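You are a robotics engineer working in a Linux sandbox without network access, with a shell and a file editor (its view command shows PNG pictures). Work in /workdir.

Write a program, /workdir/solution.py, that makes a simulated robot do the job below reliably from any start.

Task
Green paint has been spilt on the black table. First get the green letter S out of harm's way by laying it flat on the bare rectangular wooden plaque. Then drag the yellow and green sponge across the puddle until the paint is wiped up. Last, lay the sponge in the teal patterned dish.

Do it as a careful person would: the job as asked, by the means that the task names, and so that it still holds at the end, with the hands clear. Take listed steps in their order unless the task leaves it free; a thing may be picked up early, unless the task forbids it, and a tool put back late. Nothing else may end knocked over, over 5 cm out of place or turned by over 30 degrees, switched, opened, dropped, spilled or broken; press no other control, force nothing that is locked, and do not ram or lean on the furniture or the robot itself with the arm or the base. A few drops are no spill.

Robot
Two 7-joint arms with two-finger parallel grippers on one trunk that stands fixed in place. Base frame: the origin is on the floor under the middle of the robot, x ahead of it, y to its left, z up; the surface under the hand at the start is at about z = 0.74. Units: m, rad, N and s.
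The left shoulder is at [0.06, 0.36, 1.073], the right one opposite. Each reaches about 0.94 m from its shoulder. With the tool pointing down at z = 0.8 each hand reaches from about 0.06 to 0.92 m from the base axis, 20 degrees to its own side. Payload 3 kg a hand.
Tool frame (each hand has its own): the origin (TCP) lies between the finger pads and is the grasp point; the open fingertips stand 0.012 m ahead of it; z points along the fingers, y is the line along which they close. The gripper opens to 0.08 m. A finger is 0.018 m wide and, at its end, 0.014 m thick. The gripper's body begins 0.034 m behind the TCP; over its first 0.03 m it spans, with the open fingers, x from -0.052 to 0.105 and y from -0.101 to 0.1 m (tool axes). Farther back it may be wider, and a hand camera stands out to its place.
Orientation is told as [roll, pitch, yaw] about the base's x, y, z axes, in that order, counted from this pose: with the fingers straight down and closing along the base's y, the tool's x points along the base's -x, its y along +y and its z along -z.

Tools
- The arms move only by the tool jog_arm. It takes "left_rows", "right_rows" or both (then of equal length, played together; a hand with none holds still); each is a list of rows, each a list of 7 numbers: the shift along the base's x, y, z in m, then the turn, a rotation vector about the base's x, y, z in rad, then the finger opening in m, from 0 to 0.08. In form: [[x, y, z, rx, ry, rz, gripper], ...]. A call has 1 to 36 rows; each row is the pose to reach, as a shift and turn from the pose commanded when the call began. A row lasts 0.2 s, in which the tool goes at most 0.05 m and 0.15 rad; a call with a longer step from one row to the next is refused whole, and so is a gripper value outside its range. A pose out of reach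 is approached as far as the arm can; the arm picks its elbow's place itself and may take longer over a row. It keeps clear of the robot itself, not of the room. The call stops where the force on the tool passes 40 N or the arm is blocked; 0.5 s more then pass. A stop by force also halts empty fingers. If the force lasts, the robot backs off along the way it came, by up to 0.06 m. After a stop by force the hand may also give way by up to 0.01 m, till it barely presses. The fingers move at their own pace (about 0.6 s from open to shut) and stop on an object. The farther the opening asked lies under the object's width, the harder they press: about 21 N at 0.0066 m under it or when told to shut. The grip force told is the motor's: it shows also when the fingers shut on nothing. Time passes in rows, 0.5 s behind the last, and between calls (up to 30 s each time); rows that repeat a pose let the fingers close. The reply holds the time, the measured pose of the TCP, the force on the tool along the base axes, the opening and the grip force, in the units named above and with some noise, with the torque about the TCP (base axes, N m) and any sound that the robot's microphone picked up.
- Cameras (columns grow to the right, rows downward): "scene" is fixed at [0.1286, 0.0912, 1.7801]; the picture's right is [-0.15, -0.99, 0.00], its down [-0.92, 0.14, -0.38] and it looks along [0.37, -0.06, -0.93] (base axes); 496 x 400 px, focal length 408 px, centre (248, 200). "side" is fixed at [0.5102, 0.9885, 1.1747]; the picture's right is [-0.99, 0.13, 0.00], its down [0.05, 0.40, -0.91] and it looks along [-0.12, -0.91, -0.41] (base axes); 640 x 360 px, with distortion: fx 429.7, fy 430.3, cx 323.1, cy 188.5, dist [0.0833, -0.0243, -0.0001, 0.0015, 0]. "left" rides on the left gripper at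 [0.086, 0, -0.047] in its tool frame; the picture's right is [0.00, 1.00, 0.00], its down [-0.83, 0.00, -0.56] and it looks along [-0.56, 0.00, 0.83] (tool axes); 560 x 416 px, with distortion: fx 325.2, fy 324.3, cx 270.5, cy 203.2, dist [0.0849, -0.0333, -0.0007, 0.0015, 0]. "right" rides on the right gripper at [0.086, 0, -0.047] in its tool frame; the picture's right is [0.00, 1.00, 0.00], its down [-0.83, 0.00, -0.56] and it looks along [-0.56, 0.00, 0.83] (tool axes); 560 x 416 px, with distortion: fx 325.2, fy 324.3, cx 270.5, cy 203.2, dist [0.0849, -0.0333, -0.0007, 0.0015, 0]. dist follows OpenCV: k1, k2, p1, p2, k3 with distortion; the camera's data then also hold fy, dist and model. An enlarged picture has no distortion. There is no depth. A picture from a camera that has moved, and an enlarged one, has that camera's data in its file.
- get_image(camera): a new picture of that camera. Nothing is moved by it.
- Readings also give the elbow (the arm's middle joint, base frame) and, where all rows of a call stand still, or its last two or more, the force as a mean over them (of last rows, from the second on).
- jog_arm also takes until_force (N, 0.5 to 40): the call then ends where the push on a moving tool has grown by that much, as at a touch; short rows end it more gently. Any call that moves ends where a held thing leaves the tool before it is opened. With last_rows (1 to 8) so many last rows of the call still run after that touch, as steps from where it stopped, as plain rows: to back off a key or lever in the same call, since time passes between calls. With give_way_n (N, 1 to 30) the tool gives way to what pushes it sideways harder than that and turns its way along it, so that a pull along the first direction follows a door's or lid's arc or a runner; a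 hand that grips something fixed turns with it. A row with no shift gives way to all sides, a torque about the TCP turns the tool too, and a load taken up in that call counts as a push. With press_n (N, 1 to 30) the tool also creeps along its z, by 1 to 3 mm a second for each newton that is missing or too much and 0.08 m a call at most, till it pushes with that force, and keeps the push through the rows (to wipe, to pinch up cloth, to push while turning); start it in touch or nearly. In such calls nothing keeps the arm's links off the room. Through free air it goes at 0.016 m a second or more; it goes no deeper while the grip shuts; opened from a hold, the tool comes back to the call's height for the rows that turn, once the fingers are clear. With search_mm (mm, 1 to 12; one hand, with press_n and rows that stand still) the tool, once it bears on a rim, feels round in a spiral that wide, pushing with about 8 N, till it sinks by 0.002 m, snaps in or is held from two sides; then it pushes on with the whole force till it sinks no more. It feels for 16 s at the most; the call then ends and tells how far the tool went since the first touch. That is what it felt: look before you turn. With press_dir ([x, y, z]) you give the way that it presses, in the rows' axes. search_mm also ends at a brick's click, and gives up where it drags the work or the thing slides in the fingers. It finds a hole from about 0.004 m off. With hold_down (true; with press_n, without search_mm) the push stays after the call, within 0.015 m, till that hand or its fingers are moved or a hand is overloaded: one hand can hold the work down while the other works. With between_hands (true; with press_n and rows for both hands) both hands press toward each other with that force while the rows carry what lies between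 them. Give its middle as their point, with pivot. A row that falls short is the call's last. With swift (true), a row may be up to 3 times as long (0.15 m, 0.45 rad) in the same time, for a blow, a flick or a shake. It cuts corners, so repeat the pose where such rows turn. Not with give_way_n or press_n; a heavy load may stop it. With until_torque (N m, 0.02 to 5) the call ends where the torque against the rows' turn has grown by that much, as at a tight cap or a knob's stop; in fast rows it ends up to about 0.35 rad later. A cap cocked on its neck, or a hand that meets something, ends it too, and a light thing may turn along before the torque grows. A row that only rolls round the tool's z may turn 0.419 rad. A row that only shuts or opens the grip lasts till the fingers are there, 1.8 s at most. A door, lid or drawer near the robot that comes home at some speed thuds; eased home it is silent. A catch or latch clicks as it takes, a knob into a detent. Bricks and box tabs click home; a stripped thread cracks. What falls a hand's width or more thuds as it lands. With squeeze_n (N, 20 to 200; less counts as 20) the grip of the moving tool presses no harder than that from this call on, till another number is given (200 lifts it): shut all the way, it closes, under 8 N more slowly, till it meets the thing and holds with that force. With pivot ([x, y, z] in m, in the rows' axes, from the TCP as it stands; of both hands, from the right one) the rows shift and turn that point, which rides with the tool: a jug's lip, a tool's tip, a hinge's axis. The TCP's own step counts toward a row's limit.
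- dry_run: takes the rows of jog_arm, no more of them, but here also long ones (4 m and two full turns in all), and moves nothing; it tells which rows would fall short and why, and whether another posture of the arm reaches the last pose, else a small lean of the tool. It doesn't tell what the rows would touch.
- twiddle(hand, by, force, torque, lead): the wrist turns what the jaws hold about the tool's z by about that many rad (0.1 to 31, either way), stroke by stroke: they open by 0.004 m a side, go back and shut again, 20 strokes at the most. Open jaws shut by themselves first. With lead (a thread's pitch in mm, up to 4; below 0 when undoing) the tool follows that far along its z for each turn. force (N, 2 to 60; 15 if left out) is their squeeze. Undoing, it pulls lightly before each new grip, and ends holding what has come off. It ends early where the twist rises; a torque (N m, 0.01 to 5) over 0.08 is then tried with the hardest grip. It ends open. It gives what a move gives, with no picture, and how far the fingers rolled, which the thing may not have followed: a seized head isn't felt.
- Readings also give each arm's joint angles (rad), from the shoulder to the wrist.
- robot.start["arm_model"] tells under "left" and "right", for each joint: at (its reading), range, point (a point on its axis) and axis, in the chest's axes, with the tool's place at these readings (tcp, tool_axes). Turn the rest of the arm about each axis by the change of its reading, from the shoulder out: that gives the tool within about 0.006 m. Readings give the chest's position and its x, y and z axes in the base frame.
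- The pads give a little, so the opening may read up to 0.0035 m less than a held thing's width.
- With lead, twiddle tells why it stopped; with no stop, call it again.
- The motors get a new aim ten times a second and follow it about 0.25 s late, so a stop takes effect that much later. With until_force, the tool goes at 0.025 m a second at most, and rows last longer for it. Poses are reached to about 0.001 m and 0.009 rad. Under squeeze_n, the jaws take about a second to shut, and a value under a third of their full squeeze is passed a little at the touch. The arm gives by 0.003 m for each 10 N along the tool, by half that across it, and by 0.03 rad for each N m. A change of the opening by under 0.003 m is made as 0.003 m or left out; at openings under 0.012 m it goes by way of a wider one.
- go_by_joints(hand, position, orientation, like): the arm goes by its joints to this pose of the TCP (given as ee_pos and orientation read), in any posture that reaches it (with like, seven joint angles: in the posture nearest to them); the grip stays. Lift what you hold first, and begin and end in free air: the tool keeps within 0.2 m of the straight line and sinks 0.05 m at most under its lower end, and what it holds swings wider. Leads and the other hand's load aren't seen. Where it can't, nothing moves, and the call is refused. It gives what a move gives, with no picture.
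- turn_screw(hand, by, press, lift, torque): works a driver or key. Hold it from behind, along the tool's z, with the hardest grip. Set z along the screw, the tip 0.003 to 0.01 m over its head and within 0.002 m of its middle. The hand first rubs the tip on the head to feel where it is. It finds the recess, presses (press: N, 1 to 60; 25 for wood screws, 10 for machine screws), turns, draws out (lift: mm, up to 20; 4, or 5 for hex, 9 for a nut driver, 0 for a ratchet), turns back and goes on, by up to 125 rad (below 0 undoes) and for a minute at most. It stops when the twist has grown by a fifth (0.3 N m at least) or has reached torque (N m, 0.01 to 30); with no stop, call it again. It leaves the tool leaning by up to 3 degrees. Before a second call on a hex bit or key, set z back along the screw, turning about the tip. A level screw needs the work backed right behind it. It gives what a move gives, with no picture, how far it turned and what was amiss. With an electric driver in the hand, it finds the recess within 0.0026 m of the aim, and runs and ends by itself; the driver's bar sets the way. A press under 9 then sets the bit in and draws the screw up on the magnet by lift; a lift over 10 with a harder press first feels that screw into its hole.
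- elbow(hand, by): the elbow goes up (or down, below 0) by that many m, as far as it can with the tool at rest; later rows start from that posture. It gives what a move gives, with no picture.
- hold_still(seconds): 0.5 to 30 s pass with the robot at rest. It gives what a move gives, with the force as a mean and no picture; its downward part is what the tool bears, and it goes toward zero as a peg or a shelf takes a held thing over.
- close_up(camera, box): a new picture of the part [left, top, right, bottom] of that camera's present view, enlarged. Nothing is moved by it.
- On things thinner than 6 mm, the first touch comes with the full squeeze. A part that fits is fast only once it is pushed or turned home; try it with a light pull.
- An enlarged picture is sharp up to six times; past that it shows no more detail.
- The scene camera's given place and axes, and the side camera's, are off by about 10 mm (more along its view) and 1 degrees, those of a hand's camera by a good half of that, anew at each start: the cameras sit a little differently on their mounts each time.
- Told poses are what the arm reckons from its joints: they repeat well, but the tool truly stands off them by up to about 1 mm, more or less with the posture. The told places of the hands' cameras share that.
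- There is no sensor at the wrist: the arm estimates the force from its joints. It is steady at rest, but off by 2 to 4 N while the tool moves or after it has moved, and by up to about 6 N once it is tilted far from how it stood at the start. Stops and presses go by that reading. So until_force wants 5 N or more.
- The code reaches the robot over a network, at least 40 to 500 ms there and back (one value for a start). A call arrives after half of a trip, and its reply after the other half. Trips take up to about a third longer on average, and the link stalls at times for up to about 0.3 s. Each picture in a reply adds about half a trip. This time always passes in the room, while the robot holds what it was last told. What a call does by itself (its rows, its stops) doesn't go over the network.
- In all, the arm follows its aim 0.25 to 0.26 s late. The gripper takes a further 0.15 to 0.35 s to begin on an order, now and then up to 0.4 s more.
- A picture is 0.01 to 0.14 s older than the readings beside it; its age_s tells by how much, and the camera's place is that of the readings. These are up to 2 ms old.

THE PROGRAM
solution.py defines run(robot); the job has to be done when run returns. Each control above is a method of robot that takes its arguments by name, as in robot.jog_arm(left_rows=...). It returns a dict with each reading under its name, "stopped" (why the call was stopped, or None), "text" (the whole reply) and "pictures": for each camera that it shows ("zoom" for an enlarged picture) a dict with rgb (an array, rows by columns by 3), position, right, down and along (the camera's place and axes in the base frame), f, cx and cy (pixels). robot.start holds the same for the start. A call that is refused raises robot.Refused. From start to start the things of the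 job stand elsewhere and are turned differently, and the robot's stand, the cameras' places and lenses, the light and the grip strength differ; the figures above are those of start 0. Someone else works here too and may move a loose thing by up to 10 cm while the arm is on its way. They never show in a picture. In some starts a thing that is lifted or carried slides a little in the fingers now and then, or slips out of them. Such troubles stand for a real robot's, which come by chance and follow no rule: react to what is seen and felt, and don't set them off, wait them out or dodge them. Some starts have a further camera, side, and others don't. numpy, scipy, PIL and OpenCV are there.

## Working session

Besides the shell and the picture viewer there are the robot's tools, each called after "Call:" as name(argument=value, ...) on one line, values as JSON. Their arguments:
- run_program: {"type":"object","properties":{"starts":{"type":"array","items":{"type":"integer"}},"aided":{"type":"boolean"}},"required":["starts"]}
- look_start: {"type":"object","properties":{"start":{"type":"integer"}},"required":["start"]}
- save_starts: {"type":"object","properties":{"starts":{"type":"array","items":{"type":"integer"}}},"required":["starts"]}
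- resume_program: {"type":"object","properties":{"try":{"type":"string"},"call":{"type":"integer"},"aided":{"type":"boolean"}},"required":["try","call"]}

Start 0 reads:
t: 0.0
left_ee_pos: [0.5694, 0.3461, 0.9777]
left_orientation: [0.0, 0.0, 0.0]
left_wrist_force: [0.0, 0.0, 0.0]
left_ft_torque: [0.0, 0.0, 0.0]
left_gripper_width: 0.0802
left_gripper_force: 0.1
left_joint angles: [0.021, 0.01, 0.007, 2.318, 0.0, 0.815, 0.028]
left_elbow: [0.1459, 0.3581, 1.3882]
right_ee_pos: [0.6719, -0.1859, 0.9546]
right_orientation: [0.0, 0.0, 0.002]
right_wrist_force: [0.0, 0.0, 0.0]
right_ft_torque: [0.0, 0.0, 0.0]
right_gripper_width: 0.0802
right_gripper_force: 0.0
right_joint angles: [0.202, 0.389, 0.082, 1.85, -0.04, 0.904, 0.302]
right_elbow: [0.25, -0.3141, 1.3337]
chest position: [-0.0001, 0.0001, 1.0732]
chest axes: [[1.0, -0.0002, 0.0], [0.0002, 1.0, 0.0], [0.0, 0.0, 1.0]]
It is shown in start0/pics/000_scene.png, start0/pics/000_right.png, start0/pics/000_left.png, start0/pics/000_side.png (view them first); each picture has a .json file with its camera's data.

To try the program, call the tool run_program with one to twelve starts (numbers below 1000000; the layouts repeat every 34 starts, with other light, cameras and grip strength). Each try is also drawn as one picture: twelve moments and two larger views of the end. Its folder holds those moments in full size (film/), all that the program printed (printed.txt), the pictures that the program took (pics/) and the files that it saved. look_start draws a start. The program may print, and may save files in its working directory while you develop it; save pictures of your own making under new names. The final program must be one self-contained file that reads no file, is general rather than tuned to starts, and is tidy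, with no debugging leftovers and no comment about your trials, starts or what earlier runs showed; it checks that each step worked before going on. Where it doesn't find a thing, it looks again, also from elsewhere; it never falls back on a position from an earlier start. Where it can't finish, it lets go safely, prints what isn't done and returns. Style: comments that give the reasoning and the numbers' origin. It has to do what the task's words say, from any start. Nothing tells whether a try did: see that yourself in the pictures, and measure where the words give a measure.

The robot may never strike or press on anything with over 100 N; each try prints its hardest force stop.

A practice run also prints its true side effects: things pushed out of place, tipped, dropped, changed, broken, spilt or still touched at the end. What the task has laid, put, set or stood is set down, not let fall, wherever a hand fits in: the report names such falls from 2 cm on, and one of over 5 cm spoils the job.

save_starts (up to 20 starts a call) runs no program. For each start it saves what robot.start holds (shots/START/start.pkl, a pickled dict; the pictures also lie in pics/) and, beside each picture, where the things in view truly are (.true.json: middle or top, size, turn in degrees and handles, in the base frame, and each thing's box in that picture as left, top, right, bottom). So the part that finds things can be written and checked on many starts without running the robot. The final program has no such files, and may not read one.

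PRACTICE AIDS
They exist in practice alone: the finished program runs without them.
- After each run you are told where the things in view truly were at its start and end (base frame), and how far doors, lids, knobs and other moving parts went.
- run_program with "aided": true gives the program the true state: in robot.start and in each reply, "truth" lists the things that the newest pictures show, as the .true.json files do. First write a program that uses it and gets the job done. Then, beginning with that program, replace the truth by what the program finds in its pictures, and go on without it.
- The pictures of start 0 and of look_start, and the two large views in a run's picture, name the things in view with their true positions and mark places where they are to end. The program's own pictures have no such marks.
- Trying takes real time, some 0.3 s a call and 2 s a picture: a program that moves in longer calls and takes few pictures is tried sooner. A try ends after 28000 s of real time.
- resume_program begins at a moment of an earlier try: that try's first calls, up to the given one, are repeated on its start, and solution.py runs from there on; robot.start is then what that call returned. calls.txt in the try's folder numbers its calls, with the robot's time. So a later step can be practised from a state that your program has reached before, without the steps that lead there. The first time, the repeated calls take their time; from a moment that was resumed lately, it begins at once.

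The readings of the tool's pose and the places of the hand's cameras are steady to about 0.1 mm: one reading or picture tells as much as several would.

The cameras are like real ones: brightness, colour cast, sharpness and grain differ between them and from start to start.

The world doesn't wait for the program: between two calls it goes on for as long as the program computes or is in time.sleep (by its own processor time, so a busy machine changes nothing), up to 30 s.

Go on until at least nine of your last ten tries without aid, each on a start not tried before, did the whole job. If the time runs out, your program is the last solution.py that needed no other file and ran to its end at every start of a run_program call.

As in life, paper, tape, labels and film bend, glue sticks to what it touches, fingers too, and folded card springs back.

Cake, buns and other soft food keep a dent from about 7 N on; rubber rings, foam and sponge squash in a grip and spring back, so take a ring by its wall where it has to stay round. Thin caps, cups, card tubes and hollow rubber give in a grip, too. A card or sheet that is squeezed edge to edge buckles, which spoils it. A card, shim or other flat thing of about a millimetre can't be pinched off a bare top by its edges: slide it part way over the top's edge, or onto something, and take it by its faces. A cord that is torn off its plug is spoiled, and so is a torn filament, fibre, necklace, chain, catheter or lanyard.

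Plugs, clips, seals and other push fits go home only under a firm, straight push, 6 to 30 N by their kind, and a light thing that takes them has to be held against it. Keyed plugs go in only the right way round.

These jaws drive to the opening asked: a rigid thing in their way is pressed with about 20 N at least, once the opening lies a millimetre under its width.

```bash
cd /workdir; ls -laR . | head -50; for f in start0/pics/*.json; do echo $f; cat $f; echo; done; nproc; python3 -c "import cv2, scipy, numpy; print(cv2.__version__, scipy.__version__, numpy.__version__)"; pip list 2>/dev/null
```

```text
.:
total 16
drwxr-xr-x  4 agent agent 4096 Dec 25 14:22 .
drwxr-xr-x 22 root  root  4096 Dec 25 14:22 ..
drwxr-xr-x  2 agent agent 4096 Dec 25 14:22 pics
drwxr-xr-x  3 agent agent 4096 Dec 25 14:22 start0

./pics:
total 8
drwxr-xr-x 2 agent agent 4096 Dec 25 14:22 .
drwxr-xr-x 4 agent agent 4096 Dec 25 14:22 ..

./start0:
total 12
drwxr-xr-x 3 agent agent 4096 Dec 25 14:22 .
drwxr-xr-x 4 agent agent 4096 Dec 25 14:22 ..
drwxr-xr-x 2 agent agent 4096 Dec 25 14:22 pics

./start0/pics:
total 1364
drwxr-xr-x 2 agent agent   4096 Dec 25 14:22 .
drwxr-xr-x 3 agent agent   4096 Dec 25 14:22 ..
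-rw-r--r-- 1 agent agent    275 Jan  1  1970 000_left.json
-rw-r--r-- 1 agent agent 355240 Jan  1  1970 000_left.png
-rw-r--r-- 1 agent agent    275 Jan  1  1970 000_right.json
-rw-r--r-- 1 agent agent 297198 Jan  1  1970 000_right.png
-rw-r--r-- 1 agent agent    198 Jan  1  1970 000_scene.json
-rw-r--r-- 1 agent agent 335163 Jan  1  1970 000_scene.png
-rw-r--r-- 1 agent agent    276 Jan  1  1970 000_side.json
-rw-r--r-- 1 agent agent 379938 Jan  1  1970 000_side.png
start0/pics/000_left.json
{"position": [0.4837, 0.346, 1.0244], "right": [-0.0002, 1.0, -0.0006], "down": [0.8262, 0.0004, 0.5634], "along": [0.5634, -0.0004, -0.8262], "f": 325.2, "cx": 270.5, "cy": 203.2, "fy": 324.3, "dist": [0.0849, -0.0333, -0.0007, 0.0015, 0], "model": "radial", "age_s": 0.122}
start0/pics/000_right.json
{"position": [0.5864, -0.1857, 1.0014], "right": [-0.0018, 1.0, -0.0013], "down": [0.826, 0.0022, 0.5636], "along": [0.5636, -0.0001, -0.826], "f": 325.2, "cx": 270.5, "cy": 203.2, "fy": 324.3, "dist": [0.0849, -0.0333, -0.0007, 0.0015, 0], "model": "radial", "age_s": 0.131}
start0/pics/000_scene.json
{"position": [0.1286, 0.0912, 1.7801], "right": [-0.1549, -0.9879, 0.0], "down": [-0.915, 0.1435, -0.3771], "along": [0.3725, -0.0584, -0.9262], "f": 407.6, "cx": 248.0, "cy": 200.0, "age_s": 0.114}
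start0/pics/000_side.json
{"position": [0.5102, 0.9885, 1.1747], "right": [-0.9918, 0.1276, 0.0], "down": [0.052, 0.4041, -0.9132], "along": [-0.1165, -0.9058, -0.4075], "f": 429.7, "cx": 323.1, "cy": 188.5, "fy": 430.3, "dist": [0.0833, -0.0243, -0.0001, 0.0015, 0], "model": "radial", "age_s": 0.122}
2
4.12.0 1.16.1 2.3.5
```

View /workdir/start0/pics/000_scene.png

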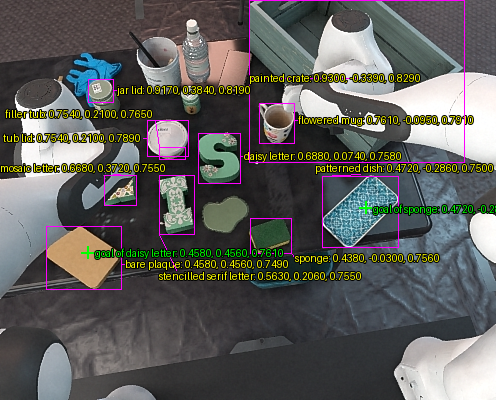

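View /workdir/start0/pics/000_right.png

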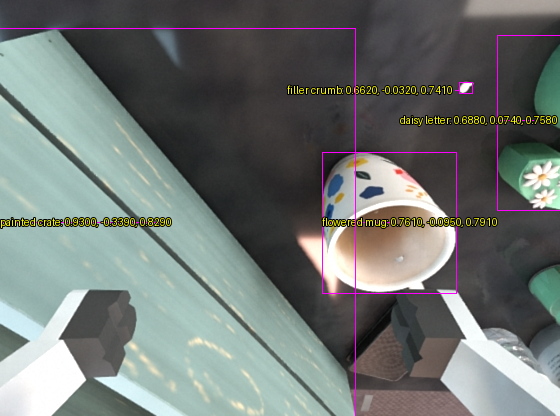

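View /workdir/start0/pics/000_left.png

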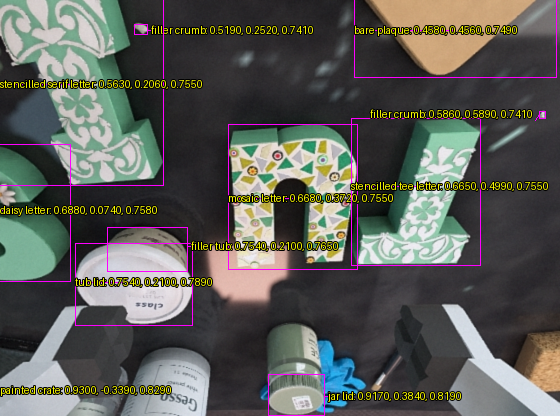

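View /workdir/start0/pics/000_side.png

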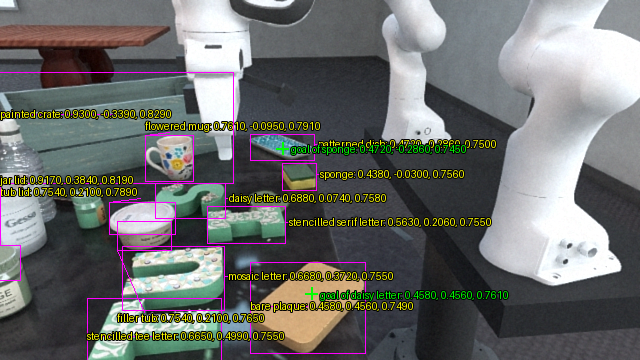

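Call:
save_starts(starts=[0,1,2,3,4,5,6,7,8,9,10,11,12,13,14,15,16,17,18,19])

```text
shots/0: start.pkl, pics/000_scene.true.json, pics/000_right.true.json, pics/000_left.true.json, pics/000_side.true.json
shots/1: start.pkl, pics/000_scene.true.json, pics/000_right.true.json, pics/000_left.true.json, pics/000_side.true.json
shots/2: start.pkl, pics/000_scene.true.json, pics/000_right.true.json, pics/000_left.true.json, pics/000_side.true.json
shots/3: start.pkl, pics/000_scene.true.json, pics/000_right.true.json, pics/000_left.true.json, pics/000_side.true.json
shots/4: start.pkl, pics/000_scene.true.json, pics/000_right.true.json, pics/000_left.true.json, pics/000_side.true.json
shots/5: start.pkl, pics/000_scene.true.json, pics/000_right.true.json, pics/000_left.true.json, pics/000_side.true.json
shots/6: start.pkl, pics/000_scene.true.json, pics/000_right.true.json, pics/000_left.true.json, pics/000_side.true.json
shots/7: start.pkl, pics/000_scene.true.json, pics/000_right.true.json, pics/000_left.true.json, pics/000_side.true.json
shots/8: start.pkl, pics/000_scene.true.json, pics/000_right.true.json, pics/000_left.true.json, pics/000_side.true.json
shots/9: start.pkl, pics/000_scene.true.json, pics/000_right.true.json, pics/000_left.true.json, pics/000_side.true.json
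shots/10: start.pkl, pics/000_scene.true.json, pics/000_right.true.json, pics/000_left.true.json, pics/000_side.true.json
shots/11: start.pkl, pics/000_scene.true.json, pics/000_right.true.json, pics/000_left.true.json, pics/000_side.true.json
shots/12: start.pkl, pics/000_scene.true.json, pics/000_right.true.json, pics/000_left.true.json, pics/000_side.true.json
shots/13: start.pkl, pics/000_scene.true.json, pics/000_right.true.json, pics/000_left.true.json, pics/000_side.true.json
shots/14: start.pkl, pics/000_scene.true.json, pics/000_right.true.json, pics/000_left.true.json, pics/000_side.true.json
shots/15: start.pkl, pics/000_scene.true.json, pics/000_right.true.json, pics/000_left.true.json, pics/000_side.true.json
shots/16: start.pkl, pics/000_scene.true.json, pics/000_right.true.json, pics/000_left.true.json, pics/000_side.true.json
shots/17: start.pkl, pics/000_scene.true.json, pics/000_right.true.json, pics/000_left.true.json, pics/000_side.true.json
shots/18: start.pkl, pics/000_scene.true.json, pics/000_right.true.json, pics/000_left.true.json, pics/000_side.true.json
shots/19: start.pkl, pics/000_scene.true.json, pics/000_right.true.json, pics/000_left.true.json, pics/000_side.true.json
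```

```bash
cd /workdir; ls shots/0 shots/0/pics; cat shots/0/pics/000_scene.true.json; python3 -c "
import pickle
d=pickle.load(open('shots/0/start.pkl','rb'))
for k,v in d.items():
    if k=='pictures':
        for c,p in v.items(): print(c,{a:(b if a!='rgb' else b.shape) for a,b in p.items()})
    else: print(k,':',v)
"
```

```text
shots/0:
pics
start.pkl

shots/0/pics:
000_left.json
000_left.png
000_left.true.json
000_right.json
000_right.png
000_right.true.json
000_scene.json
000_scene.png
000_scene.true.json
000_side.json
000_side.png
000_side.true.json
{"time_s": 0.0, "things": [{"name": "daisy letter", "centre": [0.688, 0.074, 0.758], "size": [0.113, 0.145, 0.036], "yaw": -90.0, "tilt": 0, "foot_top_z": [0.74, 0.776], "box": [198, 133, 240, 183]}, {"name": "bare plaque", "centre": [0.458, 0.456, 0.749], "size": [0.17, 0.11, 0.018], "yaw": 49.0, "tilt": 0, "foot_top_z": [0.74, 0.758], "box": [46, 226, 121, 289]}, {"name": "sponge", "centre": [0.438, -0.03, 0.756], "corners": [[0.476, -0.068, 0.743], [0.459, 0.02, 0.743], [0.4, 0.008, 0.757], [0.417, -0.08, 0.769]], "top_z": 0.772, "box": [250, 218, 291, 253]}, {"name": "patterned dish", "top": [0.472, -0.286, 0.745], "size": [0.175, 0.069], "yaw": -56.0}, {"name": "flowered mug", "centre": [0.761, -0.095, 0.791], "size": [0.12, 0.081, 0.101], "yaw": -154.0, "tilt": 0, "foot_top_z": [0.74, 0.841], "box": [259, 103, 294, 143]}, {"name": "mosaic letter", "centre": [0.668, 0.372, 0.755], "size": [0.114, 0.15, 0.031], "yaw": -90.0, "tilt": 0, "foot_top_z": [0.74, 0.771], "box": [104, 175, 136, 205]}, {"name": "filler crumb", "centre": [0.519, 0.252, 0.741], "size": [0.011, 0.008, 0.003], "yaw": -90.0, "tilt": 3, "foot_top_z": [0.74, 0.743]}, {"name": "stencilled serif letter", "centre": [0.563, 0.206, 0.755], "size":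 [0.08, 0.153, 0.031], "yaw": -90.0, "tilt": 0, "foot_top_z": [0.74, 0.771], "box": [159, 175, 194, 234]}, {"name": "filler crumb", "centre": [0.662, -0.032, 0.741], "size": [0.011, 0.008, 0.003], "yaw": -39.0, "tilt": 13, "foot_top_z": [0.738, 0.744]}, {"name": "stencilled tee letter", "centre": [0.665, 0.499, 0.755], "size": [0.106, 0.15, 0.031], "yaw": -90.0, "tilt": 0, "foot_top_z": [0.74, 0.771]}, {"name": "tub lid", "centre": [0.754, 0.21, 0.789], "size": [0.115, 0.113, 0.009], "yaw": -144.0, "tilt": 0, "foot_top_z": [0.785, 0.794], "box": [147, 120, 188, 156]}, {"name": "patterned dish", "centre": [0.472, -0.286, 0.75], "size": [0.215, 0.109, 0.02], "yaw": -56.0, "tilt": 0, "foot_top_z": [0.74, 0.76], "box": [322, 176, 398, 247]}, {"name": "filler tub", "centre": [0.754, 0.21, 0.765], "size": [0.102, 0.099, 0.05], "yaw": -144.0, "tilt": 0, "foot_top_z": [0.74, 0.79], "box": [159, 147, 185, 159]}, {"name": "painted crate", "centre": [0.93, -0.339, 0.829], "size": [0.533, 0.311, 0.178], "yaw": -150.0, "tilt": 0, "foot_top_z": [0.74, 0.918], "box": [249, 0, 464, 162]}, {"name": "filler crumb", "centre": [0.586, 0.589, 0.741], "size": [0.007, 0.005, 0.003], "yaw": 14.0, "tilt": 30, "foot_top_z": [0.738, 0.744]}, {"name": "jar lid", "centre": [0.917, 0.384, 0.819], "size": [0.068, 0.067, 0.014], "yaw": -155.0, "tilt": 0, "foot_top_z": [0.812, 0.826], "box": [88, 79, 113, 102]}]}stopped : None
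text : t: 0.0
left_ee_pos: [0.5694, 0.3461, 0.9777]
left_orientation: [0.0, 0.0, 0.0]
left_wrist_force: [0.0, 0.0, 0.0]
left_ft_torque: [0.0, 0.0, 0.0]
left_gripper_width: 0.0802
left_gripper_force: 0.1
left_joint angles: [0.021, 0.01, 0.007, 2.318, 0.0, 0.815, 0.028]
left_elbow: [0.1459, 0.3581, 1.3882]
right_ee_pos: [0.6719, -0.1859, 0.9546]
right_orientation: [0.0, 0.0, 0.002]
right_wrist_force: [0.0, 0.0, 0.0]
right_ft_torque: [0.0, 0.0, 0.0]
right_gripper_width: 0.0802
right_gripper_force: 0.0
right_joint angles: [0.202, 0.389, 0.082, 1.85, -0.04, 0.904, 0.302]
right_elbow: [0.25, -0.3141, 1.3337]
chest position: [-0.0001, 0.0001, 1.0732]
chest axes: [[1.0, -0.0002, 0.0], [0.0002, 1.0, 0.0], [0.0, 0.0, 1.0]]
t : 0.0
left_ee_pos : [0.5694, 0.3461, 0.9777]
left_orientation : [0.0, 0.0, 0.0]
left_wrist_force : [0.0, 0.0, 0.0]
left_ft_torque : [0.0, 0.0, 0.0]
left_gripper_width : 0.0802
left_gripper_force : 0.1
left_joint angles : [0.021, 0.01, 0.007, 2.318, 0.0, 0.815, 0.028]
left_elbow : [0.1459, 0.3581, 1.3882]
right_ee_pos : [0.6719, -0.1859, 0.9546]
right_orientation : [0.0, 0.0, 0.002]
right_wrist_force : [0.0, 0.0, 0.0]
right_ft_torque : [0.0, 0.0, 0.0]
right_gripper_width : 0.0802
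right_gripper_force : 0.0
right_joint angles : [0.202, 0.389, 0.082, 1.85, -0.04, 0.904, 0.302]
right_elbow : [0.25, -0.3141, 1.3337]
chest position : [-0.0001, 0.0001, 1.0732]
chest axes : [[1.0, -0.0002, 0.0], [0.0002, 1.0, 0.0], [0.0, 0.0, 1.0]]
scene {'position': array([0.1286, 0.0912, 1.7801]), 'right': array([-0.1549, -0.9879,  0.    ]), 'down': array([-0.915 ,  0.1435, -0.3771]), 'along': array([ 0.3725, -0.0584, -0.9262]), 'f': 407.6, 'cx': 248.0, 'cy': 200.0, 'age_s': 0.114, 'rgb': (400, 496, 3)}
right {'position': array([ 0.5864, -0.1857,  1.0014]), 'right': array([-0.0018,  1.    , -0.0013]), 'down': array([0.826 , 0.0022, 0.5636]), 'along': array([ 5.636e-01, -1.000e-04, -8.260e-01]), 'f': 325.2, 'cx': 270.5, 'cy': 203.2, 'fy': 324.3, 'dist': array([ 0.0849, -0.0333, -0.0007,  0.0015,  0.    ]), 'model': 'radial', 'age_s': 0.131, 'rgb': (416, 560, 3)}
left {'position': array([0.4837, 0.346 , 1.0244]), 'right': array([-2.e-04,  1.e+00, -6.e-04]), 'down': array([8.262e-01, 4.000e-04, 5.634e-01]), 'along': array([ 5.634e-01, -4.000e-04, -8.262e-01]), 'f': 325.2, 'cx': 270.5, 'cy': 203.2, 'fy': 324.3, 'dist': array([ 0.0849, -0.0333, -0.0007,  0.0015,  0.    ]), 'model': 'radial', 'age_s': 0.122, 'rgb': (416, 560, 3)}
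side {'position': array([0.5102, 0.9885, 1.1747]), 'right': array([-0.9918,  0.1276,  0.    ]), 'down': array([ 0.052 ,  0.4041, -0.9132]), 'along': array([-0.1165, -0.9058, -0.4075]), 'f': 429.7, 'cx': 323.1, 'cy': 188.5, 'fy': 430.3, 'dist': array([ 0.0833, -0.0243, -0.0001,  0.0015,  0.    ]), 'model': 'radial', 'age_s': 0.122, 'rgb': (360, 640, 3)}
arm_model : {'left': {'at': [0.02007, 0.00977, 0.00681, 2.3171, -0.0007, 0.81472, 0.02723], 'range': [[-2.86234, 2.86234], [-1.72788, 1.72788], [-2.86234, 2.86234], [0.10472, 3.03687], [-2.86234, 2.86234], [-0.57596, 3.12414], [-3.64774, 2.07694]], 'point': [[0.06, 0.36, 0.0], [0.06, 0.36, 0.0], [0.0631, 0.3599, 0.316], [0.1455, 0.3577, 0.3152], [0.4814, 0.3486, 0.1118], [0.4814, 0.3486, 0.1118], [0.5694, 0.3463, 0.0048]], 'axis': [[0.0, 0.0, -1.0], [0.0201, 0.9998, 0.0], [-0.0097, 0.0002, -1.0], [0.027, 0.9996, -0.0001], [-0.7273, 0.0197, 0.686], [0.0275, 0.9996, 0.0005], [-0.0001, -0.0004, 1.0]], 'slides': [False, False, False, False, False, False, False], 'tcp': [0.5694, 0.3463, -0.0952], 'tool_axes': [[-1.0, 0.0003, -0.0001], [0.0003, 1.0, 0.0004], [0.0001, 0.0004, -1.0]]}, 'right': {'at': [0.20316, 0.38834, 0.08133, 1.85075, -0.03962, 0.90373, 0.30159], 'range': [[-2.86234, 2.86234], [-1.72788, 1.72788], [-2.86234, 2.86234], [0.10472, 3.03687], [-2.86234, 2.86234], [-0.57596, 3.12414], [-3.64774, 2.07694]], 'point': [[0.06, -0.36, 0.0], [0.06, -0.36, 0.0], [0.1772, -0.3359, 0.2925], [0.2504, -0.3139, 0.2613], [0.588, -0.2118, 0.0886], [0.588, -0.2118, 0.0886], [0.6721, -0.1856, -0.0184]], 'axis': [[0.0, 0.0, 1.0], [-0.2018, 0.9794, 0.0], [0.3709, 0.0764, 0.9255], [-0.2748, 0.961, 0.0308], [0.75, 0.2343, -0.6185], [-0.2984, 0.9544, -0.0003], [0.0003, -0.0002, -1.0]], 'slides': [False, False, False, False, False, False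, False], 'tcp': [0.6721, -0.1856, -0.1184], 'tool_axes': [[-1.0, -0.0014, -0.0003], [-0.0014, 1.0, -0.0002], [0.0003, -0.0002, -1.0]]}}
```

Call:
save_starts(starts=[20,21,22,23,24,25,26,27,28,29,30,31,32,33])

```text
shots/20: start.pkl, pics/000_scene.true.json, pics/000_right.true.json, pics/000_left.true.json, pics/000_side.true.json
shots/21: start.pkl, pics/000_scene.true.json, pics/000_right.true.json, pics/000_left.true.json, pics/000_side.true.json
shots/22: start.pkl, pics/000_scene.true.json, pics/000_right.true.json, pics/000_left.true.json, pics/000_side.true.json
shots/23: start.pkl, pics/000_scene.true.json, pics/000_right.true.json, pics/000_left.true.json, pics/000_side.true.json
shots/24: start.pkl, pics/000_scene.true.json, pics/000_right.true.json, pics/000_left.true.json, pics/000_side.true.json
shots/25: start.pkl, pics/000_scene.true.json, pics/000_right.true.json, pics/000_left.true.json, pics/000_side.true.json
shots/26: start.pkl, pics/000_scene.true.json, pics/000_right.true.json, pics/000_left.true.json, pics/000_side.true.json
shots/27: start.pkl, pics/000_scene.true.json, pics/000_right.true.json, pics/000_left.true.json, pics/000_side.true.json
shots/28: start.pkl, pics/000_scene.true.json, pics/000_right.true.json, pics/000_left.true.json, pics/000_side.true.json
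shots/29: start.pkl, pics/000_scene.true.json, pics/000_right.true.json, pics/000_left.true.json, pics/000_side.true.json
shots/30: start.pkl, pics/000_scene.true.json, pics/000_right.true.json, pics/000_left.true.json, pics/000_side.true.json
shots/31: start.pkl, pics/000_scene.true.json, pics/000_right.true.json, pics/000_left.true.json, pics/000_side.true.json
shots/32: start.pkl, pics/000_scene.true.json, pics/000_right.true.json, pics/000_left.true.json, pics/000_side.true.json
shots/33: start.pkl, pics/000_scene.true.json, pics/000_right.true.json, pics/000_left.true.json, pics/000_side.true.json
```

```bash
cd /workdir; mkdir -p dev; cat > dev/montage.py <<'E'
import pickle,sys,numpy as np,cv2,os
def load(s): return pickle.load(open(f'/workdir/shots/{s}/start.pkl','rb'))
def montage(ims,cols,path):
    h=max(i.shape[0] for i in ims); w=max(i.shape[1] for i in ims)
    rows=(len(ims)+cols-1)//cols
    M=np.zeros((rows*h,cols*w,3),np.uint8)
    for k,i in enumerate(ims):
        r,c=divmod(k,cols); M[r*h:r*h+i.shape[0],c*w:c*w+i.shape[1]]=i
    cv2.imwrite(path,M[...,::-1])
if __name__=='__main__':
    for g in range(3):
        ims=[]
        for s in range(g*12,min(34,g*12+12)):
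            if not os.path.exists(f'/workdir/shots/{s}'): continue
            im=load(s)['pictures']['scene']['rgb'].copy()
            cv2.putText(im,str(s),(5,25),0,0.9,(255,255,0),2); ims.append(im)
        if ims: montage(ims,4,f'/workdir/dev/m{g}.png')
E
python3 dev/montage.py
```

```text
(no output)
```

```bash
cd /workdir; python3 dev/montage.py
```

```text
(no output)
```

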